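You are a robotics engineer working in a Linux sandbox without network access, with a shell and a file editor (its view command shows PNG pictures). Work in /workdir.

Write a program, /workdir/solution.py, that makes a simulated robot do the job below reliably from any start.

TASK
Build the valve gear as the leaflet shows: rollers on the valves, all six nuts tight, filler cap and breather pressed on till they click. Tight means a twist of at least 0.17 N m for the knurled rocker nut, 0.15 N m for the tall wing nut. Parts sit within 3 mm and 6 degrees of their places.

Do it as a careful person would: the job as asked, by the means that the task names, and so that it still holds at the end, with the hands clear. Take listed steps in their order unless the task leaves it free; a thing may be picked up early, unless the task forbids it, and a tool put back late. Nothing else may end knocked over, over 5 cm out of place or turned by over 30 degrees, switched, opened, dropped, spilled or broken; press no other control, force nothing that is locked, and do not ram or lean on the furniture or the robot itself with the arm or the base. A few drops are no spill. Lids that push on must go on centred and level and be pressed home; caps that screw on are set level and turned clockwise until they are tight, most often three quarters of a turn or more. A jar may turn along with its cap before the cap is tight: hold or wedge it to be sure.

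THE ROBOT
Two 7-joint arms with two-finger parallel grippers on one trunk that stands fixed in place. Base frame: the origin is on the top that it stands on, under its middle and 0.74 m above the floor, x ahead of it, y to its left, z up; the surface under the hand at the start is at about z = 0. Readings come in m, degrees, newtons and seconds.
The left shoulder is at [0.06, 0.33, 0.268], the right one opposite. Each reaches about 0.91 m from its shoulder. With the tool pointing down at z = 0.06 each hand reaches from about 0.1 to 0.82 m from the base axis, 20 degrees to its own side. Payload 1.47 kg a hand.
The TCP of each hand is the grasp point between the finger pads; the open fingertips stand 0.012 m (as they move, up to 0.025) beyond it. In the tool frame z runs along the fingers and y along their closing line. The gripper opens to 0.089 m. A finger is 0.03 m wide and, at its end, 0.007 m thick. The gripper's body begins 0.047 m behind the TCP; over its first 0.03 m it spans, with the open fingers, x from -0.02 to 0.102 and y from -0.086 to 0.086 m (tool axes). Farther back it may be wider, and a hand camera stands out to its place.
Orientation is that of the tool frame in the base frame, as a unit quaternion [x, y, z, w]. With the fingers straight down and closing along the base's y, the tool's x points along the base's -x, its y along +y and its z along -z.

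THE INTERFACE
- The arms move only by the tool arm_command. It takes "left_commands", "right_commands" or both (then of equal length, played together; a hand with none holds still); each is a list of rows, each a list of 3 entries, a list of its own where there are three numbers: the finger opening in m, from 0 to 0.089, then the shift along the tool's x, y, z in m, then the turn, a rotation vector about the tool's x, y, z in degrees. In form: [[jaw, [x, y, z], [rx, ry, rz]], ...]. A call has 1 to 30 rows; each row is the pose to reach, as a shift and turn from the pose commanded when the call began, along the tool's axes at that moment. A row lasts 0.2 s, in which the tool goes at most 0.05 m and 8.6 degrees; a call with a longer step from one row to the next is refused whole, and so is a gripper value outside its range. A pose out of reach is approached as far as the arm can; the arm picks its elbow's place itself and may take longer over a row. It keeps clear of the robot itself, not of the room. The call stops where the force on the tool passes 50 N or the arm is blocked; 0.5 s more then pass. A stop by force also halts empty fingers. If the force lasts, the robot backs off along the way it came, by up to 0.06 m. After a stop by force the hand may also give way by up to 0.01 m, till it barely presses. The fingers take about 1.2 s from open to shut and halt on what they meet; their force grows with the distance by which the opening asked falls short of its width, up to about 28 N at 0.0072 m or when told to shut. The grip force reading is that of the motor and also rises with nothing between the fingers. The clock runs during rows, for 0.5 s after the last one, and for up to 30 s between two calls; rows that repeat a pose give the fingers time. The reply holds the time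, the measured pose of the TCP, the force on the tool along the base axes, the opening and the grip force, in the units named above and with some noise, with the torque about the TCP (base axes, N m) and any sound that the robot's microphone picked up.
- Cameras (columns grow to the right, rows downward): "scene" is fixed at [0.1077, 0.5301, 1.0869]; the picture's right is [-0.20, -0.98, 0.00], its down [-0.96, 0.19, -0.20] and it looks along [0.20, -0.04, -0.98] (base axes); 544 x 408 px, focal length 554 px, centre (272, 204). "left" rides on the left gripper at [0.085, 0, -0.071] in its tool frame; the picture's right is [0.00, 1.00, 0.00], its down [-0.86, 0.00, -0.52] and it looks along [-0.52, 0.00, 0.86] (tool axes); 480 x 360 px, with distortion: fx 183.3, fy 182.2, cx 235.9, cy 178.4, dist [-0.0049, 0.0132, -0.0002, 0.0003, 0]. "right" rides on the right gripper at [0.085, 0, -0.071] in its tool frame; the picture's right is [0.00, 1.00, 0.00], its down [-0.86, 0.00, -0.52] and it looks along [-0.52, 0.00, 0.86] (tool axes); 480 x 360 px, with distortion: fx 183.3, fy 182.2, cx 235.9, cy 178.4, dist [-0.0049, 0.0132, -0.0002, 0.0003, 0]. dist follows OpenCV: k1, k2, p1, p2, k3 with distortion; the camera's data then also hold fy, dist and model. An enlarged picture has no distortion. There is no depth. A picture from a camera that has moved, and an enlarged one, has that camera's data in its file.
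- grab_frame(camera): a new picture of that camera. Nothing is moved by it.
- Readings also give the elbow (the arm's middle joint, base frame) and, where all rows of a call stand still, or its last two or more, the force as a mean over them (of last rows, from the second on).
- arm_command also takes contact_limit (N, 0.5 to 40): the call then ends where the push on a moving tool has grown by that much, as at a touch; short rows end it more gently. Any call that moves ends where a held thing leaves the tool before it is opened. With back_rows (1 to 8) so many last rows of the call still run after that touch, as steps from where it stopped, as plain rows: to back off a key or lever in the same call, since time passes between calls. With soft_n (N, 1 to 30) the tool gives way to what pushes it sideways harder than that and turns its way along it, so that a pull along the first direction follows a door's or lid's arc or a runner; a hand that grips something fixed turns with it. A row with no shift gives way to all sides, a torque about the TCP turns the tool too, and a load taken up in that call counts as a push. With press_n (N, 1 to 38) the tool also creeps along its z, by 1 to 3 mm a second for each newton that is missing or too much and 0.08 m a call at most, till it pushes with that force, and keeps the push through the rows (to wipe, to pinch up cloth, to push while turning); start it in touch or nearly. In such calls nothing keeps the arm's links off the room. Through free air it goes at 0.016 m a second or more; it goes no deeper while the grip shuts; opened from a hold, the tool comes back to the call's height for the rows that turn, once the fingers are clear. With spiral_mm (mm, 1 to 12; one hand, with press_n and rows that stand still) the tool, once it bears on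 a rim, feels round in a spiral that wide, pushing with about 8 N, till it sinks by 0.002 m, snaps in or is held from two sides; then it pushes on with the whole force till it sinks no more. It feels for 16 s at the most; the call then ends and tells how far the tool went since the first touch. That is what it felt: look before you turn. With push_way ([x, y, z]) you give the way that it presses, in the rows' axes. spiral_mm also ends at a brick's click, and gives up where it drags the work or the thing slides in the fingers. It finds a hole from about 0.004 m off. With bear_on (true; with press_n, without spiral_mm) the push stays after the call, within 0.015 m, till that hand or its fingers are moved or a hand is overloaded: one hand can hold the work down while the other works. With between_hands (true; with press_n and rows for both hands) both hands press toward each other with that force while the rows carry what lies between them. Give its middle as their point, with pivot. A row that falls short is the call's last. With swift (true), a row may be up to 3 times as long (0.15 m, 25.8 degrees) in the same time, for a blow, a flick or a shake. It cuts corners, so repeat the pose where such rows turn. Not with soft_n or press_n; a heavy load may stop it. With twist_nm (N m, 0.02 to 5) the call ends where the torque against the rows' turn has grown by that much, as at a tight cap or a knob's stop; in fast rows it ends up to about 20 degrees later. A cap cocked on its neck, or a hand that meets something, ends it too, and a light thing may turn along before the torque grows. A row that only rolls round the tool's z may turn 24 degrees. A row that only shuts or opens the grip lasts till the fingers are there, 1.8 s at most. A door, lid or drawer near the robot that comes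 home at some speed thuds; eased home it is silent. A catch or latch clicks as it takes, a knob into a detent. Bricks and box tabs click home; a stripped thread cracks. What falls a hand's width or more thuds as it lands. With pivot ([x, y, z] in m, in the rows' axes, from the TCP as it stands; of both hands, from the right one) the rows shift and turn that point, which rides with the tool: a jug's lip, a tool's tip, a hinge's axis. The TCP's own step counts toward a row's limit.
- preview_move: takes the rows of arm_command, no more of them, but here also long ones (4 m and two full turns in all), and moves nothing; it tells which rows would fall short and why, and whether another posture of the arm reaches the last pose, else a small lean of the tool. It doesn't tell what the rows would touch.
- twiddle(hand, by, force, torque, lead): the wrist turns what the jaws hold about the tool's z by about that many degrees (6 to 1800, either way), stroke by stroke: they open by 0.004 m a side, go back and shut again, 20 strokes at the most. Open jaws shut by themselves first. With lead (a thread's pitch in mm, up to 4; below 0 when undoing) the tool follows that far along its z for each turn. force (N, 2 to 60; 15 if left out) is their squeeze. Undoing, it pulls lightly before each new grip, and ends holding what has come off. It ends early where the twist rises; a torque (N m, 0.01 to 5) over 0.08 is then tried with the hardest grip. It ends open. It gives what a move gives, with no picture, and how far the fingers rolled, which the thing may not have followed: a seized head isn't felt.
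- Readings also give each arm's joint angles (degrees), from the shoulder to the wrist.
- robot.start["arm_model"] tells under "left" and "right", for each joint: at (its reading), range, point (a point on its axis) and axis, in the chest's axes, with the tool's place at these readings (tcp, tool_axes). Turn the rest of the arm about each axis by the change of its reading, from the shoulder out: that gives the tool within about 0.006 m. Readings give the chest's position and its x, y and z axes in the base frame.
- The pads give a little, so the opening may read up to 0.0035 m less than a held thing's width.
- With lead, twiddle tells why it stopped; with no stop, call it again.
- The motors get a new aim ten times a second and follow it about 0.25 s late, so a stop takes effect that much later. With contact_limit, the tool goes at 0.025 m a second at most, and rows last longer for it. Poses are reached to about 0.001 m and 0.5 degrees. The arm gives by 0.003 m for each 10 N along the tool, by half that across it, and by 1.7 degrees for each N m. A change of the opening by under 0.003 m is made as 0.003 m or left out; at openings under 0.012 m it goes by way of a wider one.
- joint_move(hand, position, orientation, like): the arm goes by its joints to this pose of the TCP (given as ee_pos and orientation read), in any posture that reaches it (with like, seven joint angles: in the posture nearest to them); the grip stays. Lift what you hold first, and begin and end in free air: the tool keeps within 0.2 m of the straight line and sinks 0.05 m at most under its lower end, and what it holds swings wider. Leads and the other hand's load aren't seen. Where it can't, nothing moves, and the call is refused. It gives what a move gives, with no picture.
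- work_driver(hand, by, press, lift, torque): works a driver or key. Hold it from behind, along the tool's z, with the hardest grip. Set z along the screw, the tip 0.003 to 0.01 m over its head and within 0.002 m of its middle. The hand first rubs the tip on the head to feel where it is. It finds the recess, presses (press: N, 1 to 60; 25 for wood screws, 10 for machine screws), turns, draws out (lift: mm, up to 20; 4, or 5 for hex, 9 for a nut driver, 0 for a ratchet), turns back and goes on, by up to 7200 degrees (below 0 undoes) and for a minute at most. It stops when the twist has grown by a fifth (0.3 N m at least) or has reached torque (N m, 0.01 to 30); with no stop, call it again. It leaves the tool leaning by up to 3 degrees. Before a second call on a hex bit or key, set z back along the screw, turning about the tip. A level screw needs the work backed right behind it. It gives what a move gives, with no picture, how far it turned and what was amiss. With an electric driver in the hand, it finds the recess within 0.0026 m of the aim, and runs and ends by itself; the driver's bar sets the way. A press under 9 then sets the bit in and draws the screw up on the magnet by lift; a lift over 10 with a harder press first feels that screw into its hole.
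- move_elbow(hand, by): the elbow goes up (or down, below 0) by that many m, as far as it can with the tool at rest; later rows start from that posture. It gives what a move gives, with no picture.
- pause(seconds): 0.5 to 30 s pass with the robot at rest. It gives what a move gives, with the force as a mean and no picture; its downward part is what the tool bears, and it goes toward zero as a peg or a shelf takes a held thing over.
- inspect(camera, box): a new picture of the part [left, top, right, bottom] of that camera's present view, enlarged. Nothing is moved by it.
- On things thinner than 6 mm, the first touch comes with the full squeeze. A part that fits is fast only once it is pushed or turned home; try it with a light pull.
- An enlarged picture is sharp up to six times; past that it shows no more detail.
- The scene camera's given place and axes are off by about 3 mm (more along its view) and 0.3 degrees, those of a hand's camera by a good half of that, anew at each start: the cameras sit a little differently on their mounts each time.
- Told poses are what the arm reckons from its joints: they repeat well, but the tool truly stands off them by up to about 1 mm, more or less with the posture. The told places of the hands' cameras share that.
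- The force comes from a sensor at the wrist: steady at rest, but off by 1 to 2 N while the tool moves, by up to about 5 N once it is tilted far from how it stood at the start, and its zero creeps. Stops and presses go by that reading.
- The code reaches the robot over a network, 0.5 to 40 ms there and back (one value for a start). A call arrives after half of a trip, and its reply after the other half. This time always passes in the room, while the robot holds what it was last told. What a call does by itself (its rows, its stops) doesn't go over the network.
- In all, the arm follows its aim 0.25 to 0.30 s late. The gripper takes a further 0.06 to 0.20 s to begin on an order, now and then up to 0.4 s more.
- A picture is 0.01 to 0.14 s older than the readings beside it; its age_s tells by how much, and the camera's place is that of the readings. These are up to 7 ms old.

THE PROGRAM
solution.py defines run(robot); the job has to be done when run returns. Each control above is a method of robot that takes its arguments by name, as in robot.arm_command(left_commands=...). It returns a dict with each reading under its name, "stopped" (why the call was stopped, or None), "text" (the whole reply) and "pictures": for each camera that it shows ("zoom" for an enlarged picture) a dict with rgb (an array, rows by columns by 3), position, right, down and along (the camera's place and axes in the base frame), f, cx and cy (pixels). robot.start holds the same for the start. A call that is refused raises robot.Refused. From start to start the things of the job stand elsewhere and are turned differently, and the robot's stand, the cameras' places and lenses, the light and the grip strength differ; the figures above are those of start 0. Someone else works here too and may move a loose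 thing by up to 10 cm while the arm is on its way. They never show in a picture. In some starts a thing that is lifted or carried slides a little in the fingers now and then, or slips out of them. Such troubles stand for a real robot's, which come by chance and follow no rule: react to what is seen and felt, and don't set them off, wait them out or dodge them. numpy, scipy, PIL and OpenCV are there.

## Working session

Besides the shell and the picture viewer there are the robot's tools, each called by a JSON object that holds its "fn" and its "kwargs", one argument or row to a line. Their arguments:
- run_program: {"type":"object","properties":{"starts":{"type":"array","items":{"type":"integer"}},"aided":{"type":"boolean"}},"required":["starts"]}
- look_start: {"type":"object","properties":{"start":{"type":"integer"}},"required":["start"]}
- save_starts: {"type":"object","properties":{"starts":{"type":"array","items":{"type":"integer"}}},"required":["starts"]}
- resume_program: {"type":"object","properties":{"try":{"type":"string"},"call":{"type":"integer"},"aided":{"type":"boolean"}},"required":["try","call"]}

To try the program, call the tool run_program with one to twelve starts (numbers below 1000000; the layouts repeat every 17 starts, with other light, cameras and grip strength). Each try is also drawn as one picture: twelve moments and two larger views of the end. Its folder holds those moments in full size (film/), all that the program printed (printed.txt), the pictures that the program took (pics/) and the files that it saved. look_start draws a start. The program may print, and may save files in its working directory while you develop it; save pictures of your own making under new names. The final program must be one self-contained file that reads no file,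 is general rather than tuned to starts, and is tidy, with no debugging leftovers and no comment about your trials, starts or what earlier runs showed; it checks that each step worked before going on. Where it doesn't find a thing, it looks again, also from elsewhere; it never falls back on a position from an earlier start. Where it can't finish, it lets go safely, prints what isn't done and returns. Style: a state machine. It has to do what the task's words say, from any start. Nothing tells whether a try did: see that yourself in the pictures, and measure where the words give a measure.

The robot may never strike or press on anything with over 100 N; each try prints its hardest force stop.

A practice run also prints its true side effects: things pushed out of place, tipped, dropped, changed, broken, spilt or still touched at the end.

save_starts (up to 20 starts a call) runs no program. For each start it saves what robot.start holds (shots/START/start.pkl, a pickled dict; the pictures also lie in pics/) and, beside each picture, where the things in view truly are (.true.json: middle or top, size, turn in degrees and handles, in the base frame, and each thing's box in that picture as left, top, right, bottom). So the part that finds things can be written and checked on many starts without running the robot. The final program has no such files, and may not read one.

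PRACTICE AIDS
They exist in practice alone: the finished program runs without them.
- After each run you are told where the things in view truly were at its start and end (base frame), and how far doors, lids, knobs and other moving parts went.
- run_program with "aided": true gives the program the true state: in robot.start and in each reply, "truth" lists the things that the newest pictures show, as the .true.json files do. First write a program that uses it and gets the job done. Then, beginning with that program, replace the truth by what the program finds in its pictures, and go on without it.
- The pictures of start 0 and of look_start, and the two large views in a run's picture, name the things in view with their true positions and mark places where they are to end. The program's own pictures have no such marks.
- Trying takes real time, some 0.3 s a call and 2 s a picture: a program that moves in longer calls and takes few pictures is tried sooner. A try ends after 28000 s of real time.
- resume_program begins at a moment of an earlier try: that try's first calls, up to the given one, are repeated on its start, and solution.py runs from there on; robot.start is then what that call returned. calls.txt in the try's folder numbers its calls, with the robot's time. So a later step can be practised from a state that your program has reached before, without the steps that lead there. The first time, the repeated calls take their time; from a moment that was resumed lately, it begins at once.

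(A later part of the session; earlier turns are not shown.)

```bash
cd /workdir; cat dev/src/30_tables.py
```

```text
# ---------------------------------------------------------------- the things of the job (millimetres)
# A part's frame has its origin in the middle of its underside and z up as it is fitted.
# The station's frame is the head's: on the bench under its middle, the pushrods towards +x.

VALVES = (-60, -20, 20, 60)
END_STUDS = (-96, 96)
NUT_PITCH, WING_PITCH = 1.25 * MM, 1.0 * MM

ROD = Shape([drum(0, 0, 7.8, (0, 69), "steel")])
GUIDE = Shape([slab(0, 0, 16, 58, (0, 10), "cream", 4.2)],
              [(0, y, z, 9, side) for y in (-20, 20) for z, side in ((0, -1), (10, 1))])
ROCKER = Shape([block((-21, 30.5), (-7.5, 7.5), (6.2, 16), "gold", 2.5),
                *(block((-9.5, 9.5), (s * 7.5, s * 10.2), (0, 16), "gold") for s in (-1, 1)),
                *(block((-29.5, -21), (s * 4.5, s * 7.5), (6.8, 15.3), "gold") for s in (-1, 1)),
                moved(shift(-25 * MM, 0, 11 * MM) @ turn(X, 90), drum(0, 0, 10, (-4.3, 4.3), "steel")),
                drum(25, 0, 8.2, (16, 19), "black")],
               [(0, 0, 16, 8.6, 1), (0, 0, 6.2, 8.6, -1)])
NUT = Shape([drum(0, 0, 22, (4, 14.8), "black"), drum(0, 0, 13.5, (0, 4), "black")],
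            [(0, 0, 14.8, 9.3, 1), (0, 0, 0, 9, -1)], 1.2)
GASKET = Shape([*(block((s * 38.8, s * 47), (-76, 76), (0, 4), "cork") for s in (-1, 1)),
                *(block((-47, 47), (s * 76, s * 106), (0, 4), "cork") for s in (-1, 1))],
               [(0, y, z, 7, side) for y in END_STUDS for z, side in ((0, -1), (4, 1))], 2.5)
COVER = Shape([*(block((-47, 47), (s * 76.3, s * 106), (0, 4.4), "red") for s in (-1, 1)),
               *(block((s * 39.5, s * 47), (-76.3, 76.3), (0, 4.4), "red") for s in (-1, 1)),
               slab(0, 0, 84, 158, (5, 62), "clear"),
               *(block((s * 38, s * 43), (-79.8, 79.8), (59, 61.3), "red") for s in (-1, 1)),
               *(block((-38, 38), (s * 74.5, s * 79.8), (59, 61.3), "red") for s in (-1, 1)),
               drum(0, 0, 27.6, (63, 84.3), "red"),
               drum(0, -52, 19.7, (62, 64), "red"), drum(0, -52, 11.6, (64, 74.2), "red")],
              [(0, y, 4.4, 7, 1) for y in END_STUDS] + [(0, 0, 84.3, 20, 1)], 2.5)
WING_NUT = Shape([drum(0, 0, 14, (0, 22.5), "steel"), drum(0, 0, 9.8, (22.5, 65), "steel"),
                  slab(0, 0, 37.5, 7.7, (65, 77), "steel", 2.5)])
CAP = Shape([drum(0, 0, 37.4, (1.5, 14.7), "yellow"), drum(0, 0, 34, (0, 1.5), "yellow")], [(0, 0, 0, 28, -1)])
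BREATHER = Shape([drum(0, 0, 18.2, (0, 12), "black"), drum(0, 0, 27, (12, 28.4), "blue"),
                  drum(0, 0, 28.4, (28.4, 30.4), "steel"), drum(0, 0, 23.8, (32, 32.5), "steel")])

HEAD = Shape([slab(0, 0, 125, 233, (0, 5.5), "dark", 6), slab(0, 0, 96, 214, (5.5, 42.5), "dark", 8),
              slab(0, 0, 96, 214, (42.5, 50), "cream", 8),
              *(slab(0, y, 14.7, 14.7, (50, 83.8), "steel") for y in VALVES),
              *(drum(0, y, 8, (83.8, 106), "steel") for y in VALVES),
              *(drum(-25, y, 19.3, (50, 77), "blue") for y in VALVES),
              *(drum(-25, y, 21, (77, 79), "black") for y in VALVES),
              *(drum(-25, y, 6.5, (79, 83.2), "steel") for y in VALVES),
              *(drum(0, y, 5.6, (50, 74.3), "steel") for y in END_STUDS)],
             [(25, y, 50, 8.4, 1) for y in VALVES], 2.5)
HOLDER = Shape([slab(0, -222, 124, 156, (0, 22), "dark", 4)], step=3)
TRAY = Shape([slab(5.5, 221.7, 139, 155.5, (0, 4), "dark", 4),
              *(slab(37.2, 222 + y, 53.7, 14.2, (4, 13.7), "cream") for y in VALVES),
              *(drum(37.2, 222 + y, 6.2, (13.7, 21), "steel") for y in VALVES),
              *(drum(-34, 222 + y, 6.2, (4, 11), "steel") for y in VALVES)], step=2.5)
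RACK = Shape([slab(160.2, 185, 107.5, 223.5, (0, 4), "dark", 4),
              *(slab(160.2, 186 + y, 104.5, 10.5, (4, 11.5), "cream") for y in (-86, 86)),
              *(drum(160.2, 186 + y, 5.2, (4, 18), "steel") for y in END_STUDS)], step=2.5)
STATION = Shape(HEAD.list + HOLDER.list + TRAY.list, step=4)
LEAFLET = Shape([moved(turn(Y, 25), block((0, 6), (-219, 219), heights, "cream"))
                 for heights in ((0, 30), (30, 60), (60, 110), (110, 190), (190, 310))], step=10)


@dataclass(eq=False)
class Grip:
    """Where the pads can pinch a part (mm): the middle of the closing line, the width there, the turns that take y
    to that line, and how far the fingertips may reach past it. A grip that costs 1 only serves to move the part."""
    middle: tuple
    width: float
    ways: list
    depth: float
    cost: float = 0.0


@dataclass(eq=False)
class Kind:
    """A kind of part and how it is fitted."""
    name: str
    shape: Shape
    tint: str
    seats: list  # where such parts are fitted, in the station's frame
    entry: float  # how high above its seat it meets the rim of its hole or the tip of its stud
    grips: list
    rests: list  # the ways it can lie
    leans: tuple  # by how many degrees it may lean on something
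    twins: tuple = ()  # turns that leave it as it was
    is_round: bool = False
    homes: list = field(default_factory=list)  # where such parts stand ready, if they have a stand
    slant: float = 0.0  # how far the tool may lean from the part's axis while fitting it
    fall: float = 0.0  # how far above its seat the fingers have to let go
    leeway: int = 0  # the gap (mm) that the open fingers keep from other things at the seat
    plain: float = 0.5  # the share of its edges that show when it is there
    fastening: str = ""
    torque: float = 0.0

    @property
    def is_small(self):
        return self.shape.reach < 0.05


def places(x, ys, z):
    return [shift(x * MM, y * MM, z * MM) for y in ys]


UPRIGHT, ON_SIDE, OTHER_SIDE, OVERTURNED = (turn(X, a) for a in (0, 90, -90, 180))
HALF_TURN = turn(Z, 180)
ANY_WAY, EITHER_WAY = [UPRIGHT, ON_SIDE, OVERTURNED], (HALF_TURN, OVERTURNED, HALF_TURN @ OVERTURNED)
ALL_ROUND = [turn(Z, a) for a in range(0, 360, 15)]
ACROSS_X, ACROSS_Y, ACROSS_Z = ALL_ROUND[6::12], ALL_ROUND[::12], [ON_SIDE, OTHER_SIDE]

RODS = Kind("pushrod", ROD, "steel", places(25, VALVES, 14.5), 0.0355,
            [Grip((0, 0, z), 7.8, ALL_ROUND, 7) for z in (62, 7)], [ON_SIDE], (10, 20), (OVERTURNED,), True,
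            homes=places(36, (-281, -241, -201, -161), 4.5), slant=57, plain=0.35)
GUIDES = Kind("pushrod guide", GUIDE, "cream", places(25, (-40, 40), 50), 0.034,
              [Grip((0, 0, 5), 58, ACROSS_Y, 3), Grip((0, 0, 5), 16, ACROSS_X, 3, 0.5),
               Grip((0, 0, 5), 10, ACROSS_Z, 6, 1)], [UPRIGHT, turn(Y, 90)], (18,), EITHER_WAY, slant=23)
ROCKERS = Kind("rocker", ROCKER, "gold", places(0, VALVES, 77.8), 0.0232,
               [Grip((0, 0, 10), 20.4, ACROSS_Y, 6), Grip((0.5, 0, 11), 60, ACROSS_X, 7, 1),
                Grip((0, 0, 11), 15, ACROSS_Y, 7, 1), Grip((0, 0, 8), 16, ACROSS_Z, 7, 1)],
               ANY_WAY + [OTHER_SIDE], (18,), slant=34)
NUTS = Kind("knurled nut", NUT, "black", places(0, VALVES, 94), 0.013,
            [Grip((0, 0, 9.5), 22, ALL_ROUND, 3.5), Grip((0, 0, 7.4), 14.8, ACROSS_Z, 7, 1)],
            ANY_WAY, (20, 40), is_round=True, fastening="twiddle", torque=0.17)
GASKETS = Kind("gasket", GASKET, "cork", places(0, [0], 50), 0.025,
               [Grip((x, 0, 2), 8.2, ACROSS_X, 3) for x in (-42.9, 42.9)], [UPRIGHT], (5,), EITHER_WAY,
               slant=5, fall=0.013, leeway=-2)
COVERS = Kind("cover", COVER, "red", places(0, [0], 54), 0.021,
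              [Grip((0, 0, 76), 27.6, ALL_ROUND, 8)], [UPRIGHT], (5,), slant=12, plain=0.4)
WING_NUTS = Kind("wing nut", WING_NUT, "steel", places(0, END_STUDS, 58.4), 0.0166,
                 [Grip((0, 0, 73), 7.7, ACROSS_Y, 7), Grip((0, 0, 40), 9.8, ALL_ROUND, 7, 1),
                  Grip((0, 0, 14), 14, ALL_ROUND, 7, 1)], [UPRIGHT, ON_SIDE], (10, 20), (HALF_TURN,),
                 homes=places(-36, (-276, -166), 22), plain=0.35, fastening="strokes", torque=0.15)
BREATHERS = Kind("breather", BREATHER, "cream", places(0, [-52], 118.4), 0.011,
                 [Grip((0, 0, 23), 27, ALL_ROUND, 8), Grip((0, 0, 16.25), 32.5, ACROSS_Z, 7, 1)],
                 ANY_WAY, (15, 30), is_round=True, fastening="press")
CAPS = Kind("filler cap", CAP, "yellow", places(0, [0], 130.4), 0.009,
            [Grip((0, 0, 8.5), 37.4, ALL_ROUND, 5), Grip((0, 0, 7.75), 15.5, ACROSS_Z, 9, 1)],
            ANY_WAY, (15,), is_round=True, fastening="press")
LEAFLET_ORDER = (RODS, GUIDES, ROCKERS, NUTS, GASKETS, COVERS, WING_NUTS, BREATHERS, CAPS)


# ---------------------------------------------------------------- the gripper (tool frame)

CAMERA = pose((0.085, 0, -0.071), spin(Y * -31.2) @ spin(Z * 90))
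WIDEST = 0.089


def fingertip(opening):
    """How far the fingertips stand beyond the TCP."""
    return np.sqrt(0.055 ** 2 - (opening / 2 - 0.009) ** 2) - 0.03


def strut(a, b, width, thickness):
    """A link of the gripper between two points (y, z)."""
    (ya, za), (yb, zb) = a, b
    lean = np.degrees(np.arctan2(ya - yb, zb - za))
    return moved(shift(0, ya * MM, za * MM) @ turn(X, lean),
                 slab(0, 0, width, thickness, (-4, span(a, b) + 4), "black"))


@lru_cache(maxsize=None)
def gripper(opening_mm, shut_to_mm=None):
    """The gripper's solids; with shut_to_mm, all that its fingers sweep while they shut that far."""
    half, inner = opening_mm / 2, (opening_mm if shut_to_mm is None else shut_to_mm) / 2
    tip = fingertip(2 * inner * MM) / MM
    solids = [block((-24, 35), (-54, 54), (-150, -46), "steel"), block((-58, -24), (-35, 35), (-150, -78), "black"),
              drum(0, 0, 90, (-290, -150), "steel"), block((66, 103), (-20, 20), (-112, -54), "clear"),
              block((35, 70), (-20, 20), (-150, -95), "clear")]
    for s in (-1, 1):
        solids += [block((-15, 15), (s * inner, s * (half + 7)), (tip - 38, tip), "black"),
                   block((-8, 8), (s * (half + 7), s * (half + 13.5)), (tip - 45, tip - 10), "black"),
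                   strut((s * (half + 8), tip - 44), (s * (half + 44), tip - 68), 22, 16),
                   strut((s * (half + 8), tip - 44), (s * 20, -68), 26, 12)]
    return Solids.of(solids)


@lru_cache(maxsize=None)
def gripper_points(opening_mm, shut_to_mm):
    """Points (as columns) all over the gripper as it shuts, closest together on the fingers."""
    solids, points = gripper(opening_mm, shut_to_mm), []
    for frame, half in zip(solids.frames, solids.half):
        behind = max(0.0, -frame[2, 3] - 0.01)
        half = half + min(0.1 * behind, 2 * MM)
        ranges = [np.linspace(-h, h, 2 + int(2 * h / (4 * MM + 0.05 * behind))) for h in half]
        grid = np.stack(np.meshgrid(*ranges), -1).reshape(-1, 3)
        points.append(carry(frame, grid[(np.abs(grid) == half).any(1)]))
    points = np.vstack(points)
    return columns(points[solids.distance(points) < 8 * MM])
```

```bash
cd /workdir; cat dev/src/40_vision.py dev/src/45_bench.py
```

```text
# ---------------------------------------------------------------- pictures

class Picture:
    """A picture of the hand camera, with the tool's pose and opening; `mount` corrects the told camera frame."""

    def __init__(self, data, tool, width, mount):
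        self.rgb = np.asarray(data["rgb"], np.uint8)
        u, _, vt = np.linalg.svd(np.array([data["right"], data["down"], data["along"]], float).T)
        self.told = pose(carry(tool, CAMERA[:3, 3]), u @ vt)
        self.T, self.hand = self.told @ mount, gripper(round(width / MM)).at(tool)
        self.f = np.array([data["f"], data.get("fy", data["f"])], float)
        self.middle = np.array([data["cx"], data["cy"]], float) - 0.5
        self.dist = data.get("dist")
        self.size, self.spreads = np.array(self.rgb.shape[1::-1]), {}

    @property
    def eye(self):
        return self.T[:3, 3]

    def project(self, points):
        v = (np.asarray(points) - self.eye) @ self.T[:3, :3]
        xy = v[..., :2] / np.maximum(v[..., 2:], 1e-3)
        if self.dist is not None:
            r2 = np.minimum((xy ** 2).sum(-1, keepdims=True), 4.0)
            xy = xy * (1 + r2 * (self.dist[0] + r2 * self.dist[1]))
        return xy * self.f + self.middle

    def ray(self, pixel):
        return unit(self.T[:3, :3] @ np.append((np.asarray(pixel) - self.middle) / self.f, 1))

    def on_level(self, pixel, height):
        """The point at that height which a pixel shows."""
        ray = self.ray(pixel)
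        return self.eye + ray * (height - self.eye[2]) / min(ray[2], -0.05)

    def inside(self, pixels, border=3):
        return ((pixels >= border) & (pixels <= self.size - 1 - border)).all(-1)

    def scale(self, point):
        """Pixels to the metre at that point."""
        return self.f[0] / max((point - self.eye) @ self.T[:3, 2], 0.02)

    def blockers(self, others):
        return self.hand if others is None else others + self.hand

    @cached_property
    def tones(self):
        """The picture on a logarithmic scale, on which edges count alike in light and in shade."""
        return np.log(cv2.GaussianBlur(self.rgb.astype(np.float32), (0, 0), 0.9) + 18)

    @cached_property
    def tints(self):
        """How well each pixel suits each colour, from 0 to 1; colours are judged against the bench's green."""
        r, g, b = cv2.split(np.log(cv2.GaussianBlur(self.rgb.astype(np.float32), (0, 0), 1.0) + 8))
        hues = np.dstack([r - g, g - b, (r + g + b) / 3])
        bare = (r - g < 0.06) & (g - b > 0.15) & (g - b < 0.5) & (2 * g - r - b > 0.24) & (g > 3.8)
        hues = hues - (np.median(hues[bare], 0) if bare.sum() > 3000 else BENCH_GREEN)
        local = cv2.blur(cv2.blur(np.dstack([hues * bare[..., None], bare]), (61, 61)), (61, 61))
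        warm, yellow, light = cv2.split(hues - local[..., :3] / (local[..., 3:] + 0.03))
        green = (ramp(yellow - warm, -0.22, -0.12) * ramp(yellow, 0.22, 0.12) * ramp(light, -1.4, -1.0)
                 * ramp(light, 0.4, 0.25))
        grey = (1 - green) * ramp(yellow, 0.25, 0.1) * ramp(warm, 0.5, 0.35)
        golden = ramp(yellow, 0.12, 0.25) * ramp(yellow - 1.3 * warm, -0.05, 0.1)
        dark, bright = grey * ramp(light, 0.3, 0.1), ramp(light, 0.15, 0.3)
        return {"green": green, "steel": grey, "dark": dark, "black": dark, "cream": grey * ramp(light, -0.1, 0.2),
                "gold": np.maximum(golden, 0.35 + 0.5 * bright - 0.35 * dark), "yellow": golden,
                "blue": grey * ramp(yellow, 0.1, -0.35), "red": ramp(warm - yellow, 0.3, 0.6),
                "cork": ramp(warm, 0.17, 0.27) * ramp(yellow - 0.45 * warm, -0.12, 0.0) * (1 - golden)}

    @cached_property
    def ridges(self):
        """Thin lines along the edges, as two channels that hold twice the edge's direction."""
        gx, gy = (cv2.Sobel(self.tones, cv2.CV_32F, dx, 1 - dx, scale=0.125) for dx in (1, 0))
        xx, yy, xy = (gx * gx).sum(2), (gy * gy).sum(2), (gx * gy).sum(2)
        power, way = xx + yy, 0.5 * np.arctan2(2 * xy, xx - yy)
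        here = np.dstack(np.meshgrid(*map(np.arange, self.size)))
        across = np.dstack([np.cos(way), np.sin(way)])
        crest = (power >= sample(power, here + across)) & (power > sample(power, here - across))
        weight = crest * np.abs(across).max(2) / (power + EDGE_CONTRAST ** 2)
        return np.dstack([(xx - yy) * weight, 2 * xy * weight]).astype(np.float32)

    def spread_ridges(self, sigma):
        sigma = max(0.8, round(sigma * 2) / 2)
        if sigma not in self.spreads:
            blurred = cv2.GaussianBlur(self.ridges, (0, 0), sigma) * np.float32(2.6 * sigma)
            self.spreads[sigma] = blurred / np.maximum(1, np.linalg.norm(blurred, axis=2, keepdims=True))
        return self.spreads[sigma]

    def outline(self, shape, T, others=None):
        """The shape's visible edge points, their pixels and the edges' normals in the picture."""
        points, tangents = shape.edges_seen(T, self.eye, self.blockers(others))
        pixels = self.project(points)
        along = self.project(points + 0.1 * MM * tangents) - pixels
        keep = self.inside(pixels) & (np.linalg.norm(along, axis=1) > 0.02 * MM * self.scale(T[:3, 3]))
        return points[keep], pixels[keep], unit(along[keep]) @ np.array([[0, 1], [-1, 0]])

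    def edges_across(self, pixels, normals, tolerance):
        """For each pixel, the offset along its normal of the likeliest edge, and a weight from 0 to 1."""
        n = int(np.clip(np.ceil(2.5 * tolerance) + 2, 4, 30))
        offsets = np.arange(-n, n + 1) * max(1.0, 2.5 * tolerance / (n - 2))
        line = pixels[:, None] + offsets[:, None] * normals[:, None]
        aside = 1.5 * normals[:, None, ::-1] * (1, -1)
        left, middle, right = (sample(self.tones, line + k * aside) for k in (-1, 0, 1))
        profile = (left + middle + right) / 3
        across = np.linalg.norm(profile[:, 2:] - profile[:, :-2], axis=2) / (offsets[2] - offsets[0])
        along = np.linalg.norm(right - left, axis=2)[:, 2:-2] / 3
        before, peak, after = across[:, :-2], across[:, 1:-1], across[:, 2:]
        where = offsets[2:-2] + (offsets[1] - offsets[0]) * np.clip(
            0.5 * (before - after) / np.minimum(before - 2 * peak + after, -1e-9), -0.5, 0.5)
        strength = (peak >= before) & (peak > after)
        strength = strength * peak ** 2 / (peak ** 2 + EDGE_CONTRAST ** 2 + 3 * along ** 2)
        merit = strength * (peak + 1e-9) ** 0.25 * np.exp(-0.5 * (where / tolerance) ** 2)
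        best = np.arange(len(pixels)), merit.argmax(1)
        return where[best], strength[best] * np.exp(-0.5 * (where[best] / tolerance) ** 2)


EDGE_CONTRAST = 0.04
BENCH_GREEN = np.float32([-0.03, 0.31, 4.7])


def ramp(value, zero, one):
    return np.clip((value - zero) / (one - zero), 0, 1)


def sample(image, pixels):
    at = np.asarray(pixels, np.float32)
    return cv2.remap(image, at[..., 0], at[..., 1], cv2.INTER_LINEAR, borderMode=cv2.BORDER_REPLICATE)


# ---------------------------------------------------------------- fitting a shape to pictures

def edge_equations(picture, shape, T, others, tolerance):
    """Normal equations for a small move of the shape about its centre."""
    centre = carry(T, shape.centre)
    points, pixels, normals = picture.outline(shape, T, others)
    if len(points) < 6:
        return np.zeros((6, 6)), np.zeros(6)
    scale = picture.scale(centre)
    offsets, weights = picture.edges_across(pixels, normals, max(tolerance * scale, 0.9))
    slope = np.stack([((picture.project(points + 1e-5 * a) - pixels) * normals).sum(1) for a in (X, Y, Z)], 1) / 1e-5
    J = np.hstack([slope, np.cross(points - centre, slope)])
    noise = max(0.5, 0.2 * MM * scale) ** 2 * max(1.0, len(points) / 40)
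    return (J.T * weights) @ J / noise, (J.T * weights) @ offsets / noise


def stiffness(slack, axes=np.eye(3)):
    """The weight of a belief that a pose is right to within slack (3 lengths in mm, 3 angles) along some axes."""
    B = np.kron(np.eye(2), axes[:3, :3])
    return B @ np.diag(1 / np.append(np.array(slack[:3]) * MM, np.radians(slack[3:])) ** 2) @ B.T


def difference(T, start, shape):
    return np.append(carry(T, shape.centre) - carry(start, shape.centre), np.radians(spin_of(T @ inverse(start))))


def refine(pictures, shape, T, belief, others=None, prior=None, tolerances=(1.5, 1.0, 0.7, 0.5, 0.35, 0.35)):
    """Moves the shape from T till its edges lie on those in the pictures, looking ever less far (mm) for them."""
    prior = T if prior is None else prior
    for tolerance in tolerances:
        A, b = (sum(v) for v in zip(*(edge_equations(p, shape, T, others, tolerance * MM) for p in pictures)))
        T = nudge(T, np.linalg.solve(A + belief, b - belief @ difference(T, prior, shape)), carry(T, shape.centre))
    return T


def box_of_shifts(reach, step, axes=np.eye(3)):
    """A grid of shifts out to reach (three lengths, mm) along some axes."""
    ranges = [np.arange(-int(r / step), int(r / step) + 1) * step * MM for r in reach]
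    return np.stack(np.meshgrid(*ranges), -1).reshape(-1, 3) @ axes[:3, :3].T


STAY = np.zeros((1, 3))


def edge_lengths(pixels, normals, every, width):
    """The length of edge (pixels) that every so many points stand for; edges that coincide are counted once."""
    at = (pixels / width).astype(np.float32)
    ways = np.column_stack([normals[:, 0] ** 2 - normals[:, 1] ** 2, 2 * normals[:, 0] * normals[:, 1]]).astype(np.float32)
    apart = (at[::every] ** 2).sum(1)[:, None] + (at ** 2).sum(1) - 2 * at[::every] @ at.T
    crowd = (np.maximum(0, 1 - apart) * np.maximum(0, ways[::every] @ ways.T)).sum(1)
    return every * width * 4 / 3 / crowd, ways[::every]


def edge_scores(picture, shape, T, shifts, blur, others):
    """For each shift of the shape, the length of its edges that lie on the picture's; and the length in view."""
    centre = carry(T, shape.centre)
    _, pixels, normals = picture.outline(shape, T, others)
    if not len(pixels):
        return np.zeros(len(shifts)), 0
    every, scale = max(1, len(pixels) // 140), picture.scale(centre)
    lengths, ways = edge_lengths(pixels, normals, every, max(1.4 * shape.step, 1.6 * blur) * scale)
    moves = picture.project(centre + shifts) - picture.project(centre)
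    found = sample(picture.spread_ridges(blur * scale), moves[:, None] + pixels[::every])
    return found.reshape(len(shifts), -1) @ (ways * lengths[:, None]).ravel() / scale, lengths.sum() / scale


def edges_found(picture, shape, T, others):
    """The length of the shape's edges that lie closely on the picture's, and the length in view."""
    _, pixels, normals = picture.outline(shape, T, others)
    if not len(pixels):
        return 0.0, 0.0
    scale = picture.scale(carry(T, shape.centre))
    lengths = edge_lengths(pixels, normals, 1, 1.4 * shape.step * scale)[0] / scale
    return picture.edges_across(pixels, normals, max(0.9, 0.5 * MM * scale))[1] @ lengths, lengths.sum()


def tint_scores(picture, shape, T, shifts, others):
    """For each shift of the shape, the area of its skin that has the right colour; and the area in view."""
    centre = carry(T, shape.centre)
    points, colours, weights = shape.skin_seen(T, picture.eye, picture.blockers(others))
    pixels = picture.project(points)
    weights = weights * picture.inside(pixels) * (1.4 * shape.step) ** 2
    every = max(1, len(points) // (100 if len(shifts) > 1 else 2000))
    moves, scores = picture.project(centre + shifts) - picture.project(centre), np.zeros(len(shifts))
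    for colour in set(colours[::every]):
        which = np.nonzero(colours[::every] == colour)[0] * every
        scores += sample(picture.tints[colour], moves[:, None] + pixels[which]) @ weights[which]
    return scores * weights.sum() / max(weights[::every].sum(), 1e-12), weights.sum()


def merit(edges, length, tint, area):
    """How much a shape explains of a picture, in millimetres of edge."""
    return (edges - 0.25 * length) / MM + 0.25 * (tint - 0.5 * area) / MM ** 2


def merits(pictures, shape, T, shifts, blur, others):
    return sum(merit(*edge_scores(p, shape, T, shifts, blur * MM, others), *tint_scores(p, shape, T, shifts, others))
               for p in pictures)


def slide(pictures, shape, T, shifts, blur, others=None):
    """T moved by whichever of the shifts suits the edges best."""
    scores = sum(edge_scores(p, shape, T, shifts, blur * MM, others)[0] for p in pictures)
    return pose(shifts[np.argmax(scores)]) @ T


def calibrate(pictures, station):
    """Fits the head's pose and the error in the camera's mounting to pictures of the head from several sides."""
    prior = shift(*station[:2, 3]) @ turn(Z, yaw_of(station))
    A, b = np.zeros((12, 12)), np.zeros(12)
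    A[:6, :6], A[6:, 6:] = stiffness((50, 50, 0.5, 0.15, 0.15, 5)), stiffness((1.7, 1.7, 1.7, 0.2, 0.2, 0.2))
    for picture in pictures:
        T = slide([picture], HEAD, station, box_of_shifts((7, 7, 0), 1), 1.2)
        T = refine([picture], HEAD, T, stiffness((5, 5, 3, 0.3, 0.3, 1)))
        measured = edge_equations(picture, HEAD, T, None, 0.4 * MM)[0]
        weight = np.linalg.inv(np.linalg.inv(measured + np.eye(6)) + np.linalg.inv(stiffness((0.6,) * 3 + (0.1,) * 3)))
        R, arm = picture.told[:3, :3], carry(T, HEAD.centre) - picture.eye
        J = np.hstack([np.eye(6), -np.block([[R, np.cross(R.T, arm).T], [np.zeros((3, 3)), R]])])
        A, b = A + J.T @ weight @ J, b + J.T @ weight @ difference(T, prior, HEAD)
        say('  head view', picture.name, show(T))  #DBG
    answer = np.linalg.solve(A, b)
    return nudge(prior, answer[:6], carry(prior, HEAD.centre)), nudge(pose(), answer[6:], np.zeros(3))


# ---------------------------------------------------------------- what is known to be on the bench

@dataclass(eq=False)
class Part:
    kind: Kind
    T: np.ndarray
    clarity: float = 1.5  # how plainly it last showed
    measured: bool = False
    is_fast: bool = False  # screwed tight or clicked on
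    fitted: bool = False
    setbacks: int = 0
    moves: int = 0  # how often it was laid down on the way to its seat

    @property
    def shape(self):
        return self.kind.shape

    @property
    def centre(self):
        return carry(self.T, self.shape.centre)

    @property
    def is_sure(self):
        return self.clarity > 1

    @property
    def stands(self):
        """Whether it is a long part that stands on end, as in its hole or on its peg."""
        return bool(self.kind.homes) and tilt_of(self.T) < 25


class Bench:
    """The station's pose, the parts found so far and the robot's own fixed pieces."""

    def __init__(self, feet):
        self.feet, self.station, self.parts = feet, None, []
        self.leaflet = None  # its pose in the station's frame
        self.mirages = []  # places at which a close look showed nothing
        self.failed_tools = []  # tool poses at which taking a part or laying it down has failed
        base = [drum(0, 0, 126, (0, 12), "steel"), drum(0, 0, 96, (12, 300), "steel"),
                block((-108, -40), (-30, 30), (0, 45), "steel")]
        mast = [drum(0, 0, 90, (0, 55), "steel"), block((-60, 78), (-27, 27), (55, 105), "black"),
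                drum(0, 0, 45, (105, 600), "black")]
        self.robot = Shape(mast + [moved(pose(foot), solid) for foot in feet for solid in base], step=6)

    def bodies(self, *but):
        """The shapes and poses of all things but some parts or fixed shapes."""
        fixed = [(self.robot, pose())]
        if self.station is not None:
            fixed += [(shape, self.station) for shape in (HEAD, HOLDER, TRAY, RACK) if shape not in but]
            fixed += [(LEAFLET, self.station @ self.leaflet)]
        return fixed + [(part.shape, part.T) for part in self.parts if part not in but]

    def solids(self, *but):
        return sum((shape.solids.at(T) for shape, T in self.bodies(*but)), Solids.of([]))

    def loose(self, kind=None):
        return [part for part in self.parts if not part.fitted and kind in (None, part.kind)]

    def neighbours(self, part, within):
        """The loose parts that come so near to a part, the nearest first."""
        solids = part.shape.solids.at(part.T)
        gaps = {other: solids.distance(carry(other.T, other.shape.cloud[::5])).min() for other in self.loose()}
        return sorted((other for other in gaps if other is not part and gaps[other] < within), key=gaps.get)

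    def unsure(self):
        return [part for part in self.parts if not part.is_sure]

    def surplus(self, kind):
        return sum(part.kind is kind and part.is_sure for part in self.parts) - len(kind.seats)

    def missing(self):
        return [kind for kind in LEAFLET_ORDER if self.surplus(kind) < 0]

    def note(self, part):
        """Takes a part into the list, in place of less plain guesses at the same thing; tells whether it did."""
        rivals = [other for other in self.loose() if span(other.centre[:2], part.centre[:2]) < (
            0.012 if other.is_sure and part.is_sure else 0.025)]
        if (part.clarity < 0.6 or any(other.is_sure or other.clarity > part.clarity for other in rivals)
                or part.clarity < 1.4 and any(span(place[:2], part.centre[:2]) < 0.02 for place in self.mirages)):
            return False
        self.parts = [other for other in self.parts if other not in rivals] + [part]
        return True

    def forget(self, part):
        self.parts.remove(part)
        self.mirages.append(part.centre)

    def covers(self, points):
        """Which points lie on this station's share of the bench."""
        x, y, _ = carry(inverse(self.station), points).T
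        behind, along, _ = carry(inverse(self.station @ self.leaflet), points).T
        return ((np.abs(x) < 0.33) & (y > -0.33) & (y < 0.4) & ((behind < -0.002) | (np.abs(along) > 0.222))
                & (self.robot.solids.distance(points) > 0.004))

    def floor(self, point):
        """The height of the bench, or of the plate on it, under a point."""
        plates = Solids.of([HEAD.list[0], HEAD.list[2], HOLDER.list[0], *TRAY.list[:5], *RACK.list[:3]]).at(self.station)
        under = (np.abs(plates.local(point[None]))[:, 0, :2] < plates.half[:, :2]).all(1)
        return max((plates.frames[:, 2, 3] + plates.half[:, 2])[under], default=0.0)

    def levelled(self, shape, T):
        """The pose nearest to T in which the shape lies squarely on the floor under it."""
        up = max(np.vstack([T[:3, :3].T, -T[:3, :3].T]), key=lambda axis: axis[2])
        T = centred(shape, swung(up, Z) @ pose(axes=T[:3, :3]), carry(T, shape.centre))
        return shift(z=self.floor(carry(T, shape.centre)) - carry(T, shape.cloud)[:, 2].min()) @ T

    def resting(self, shape, turned, picture, pixel):
        """The pose of a shape, turned so, whose centre a pixel shows if it lies on the floor."""
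        height = carry(turned, shape.centre)[2] - carry(turned, shape.cloud)[:, 2].min()
        floor = self.floor(picture.on_level(pixel, height + 0.01))
        return centred(shape, turned, picture.on_level(pixel, height + floor * (floor < 0.03)))

    def can_lie(self, part):
        """Whether a part in this pose would be on the bench, and neither hang in the air nor be sunk in the station."""
        depth = -(STATION.solids + RACK.solids).at(self.station).distance(carry(part.T, part.shape.cloud)).min()
        fall = -Relief(self.solids(part)).rise(part.T[None], columns(part.shape.cloud), 2)[0]
        return depth < 6 * MM and fall < 5 * MM and self.covers(part.centre[None])[0]

    def obstacles(self, *but):
        return Obstacles([carry(T, shape.cloud) for shape, T in self.bodies(*but)])


class Obstacles:
    """Points on the surfaces of things, to measure gaps against."""

    def __init__(self, clouds):
        self.clouds = [(cloud, cloud.min(0), cloud.max(0)) for cloud in clouds]

    def gap(self, solids, most=0.02):
        """The gap between the solids and the nearest thing, the bench top included, up to most."""
        extent = (np.abs(solids.frames[:, :3, :3]) * solids.half[:, None]).sum(2)
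        low, high = solids.frames[:, :3, 3] - extent, solids.frames[:, :3, 3] + extent
        gap = min(most, low[:, 2].min())
        for cloud, cloud_low, cloud_high in self.clouds:
            close = ((low - most < cloud_high) & (high + most > cloud_low)).all(1)
            if close.any():
                inside = ((cloud > low[close].min(0) - most) & (cloud < high[close].max(0) + most)).all(1)
                if inside.any():
                    gap = min(gap, solids[close].distances(cloud[inside]).min())
        return gap


class Relief:
    """The bench as seen from above: the height of the highest thing on each square millimetre."""
    CORNER = np.array([-0.4, -0.7, 0])

    def __init__(self, solids):
        self.heights, self.grown = np.zeros((1800, 1300), np.float32), {}
        for hull in sorted(solids.hulls(), key=lambda hull: hull[:, 2].max()):
            pixels = np.round((hull - self.CORNER)[:, :2] / MM).astype(np.int32)
            cv2.fillConvexPoly(self.heights, cv2.convexHull(pixels), float(hull[:, 2].max()))

    def rise(self, tools, points, leeway):
        """How far each tool pose has to rise for its points to be above all things, grown by leeway (mm)."""
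        if leeway not in self.grown:
            disc = cv2.getStructuringElement(cv2.MORPH_ELLIPSE, (2 * abs(leeway) + 1,) * 2)
            self.grown[leeway] = (cv2.dilate if leeway > 0 else cv2.erode)(self.heights, disc)
        rows, rises = (pose(-self.CORNER) @ tools).astype(np.float32), [np.zeros(0)]
        for i in range(0, len(rows), 200):
            x, y, z = (rows[i:i + 200, k] @ points for k in range(3))
            rises.append((cv2.remap(self.grown[leeway], x / MM, y / MM, cv2.INTER_NEAREST) - z).max(1))
        return np.concatenate(rises)
```

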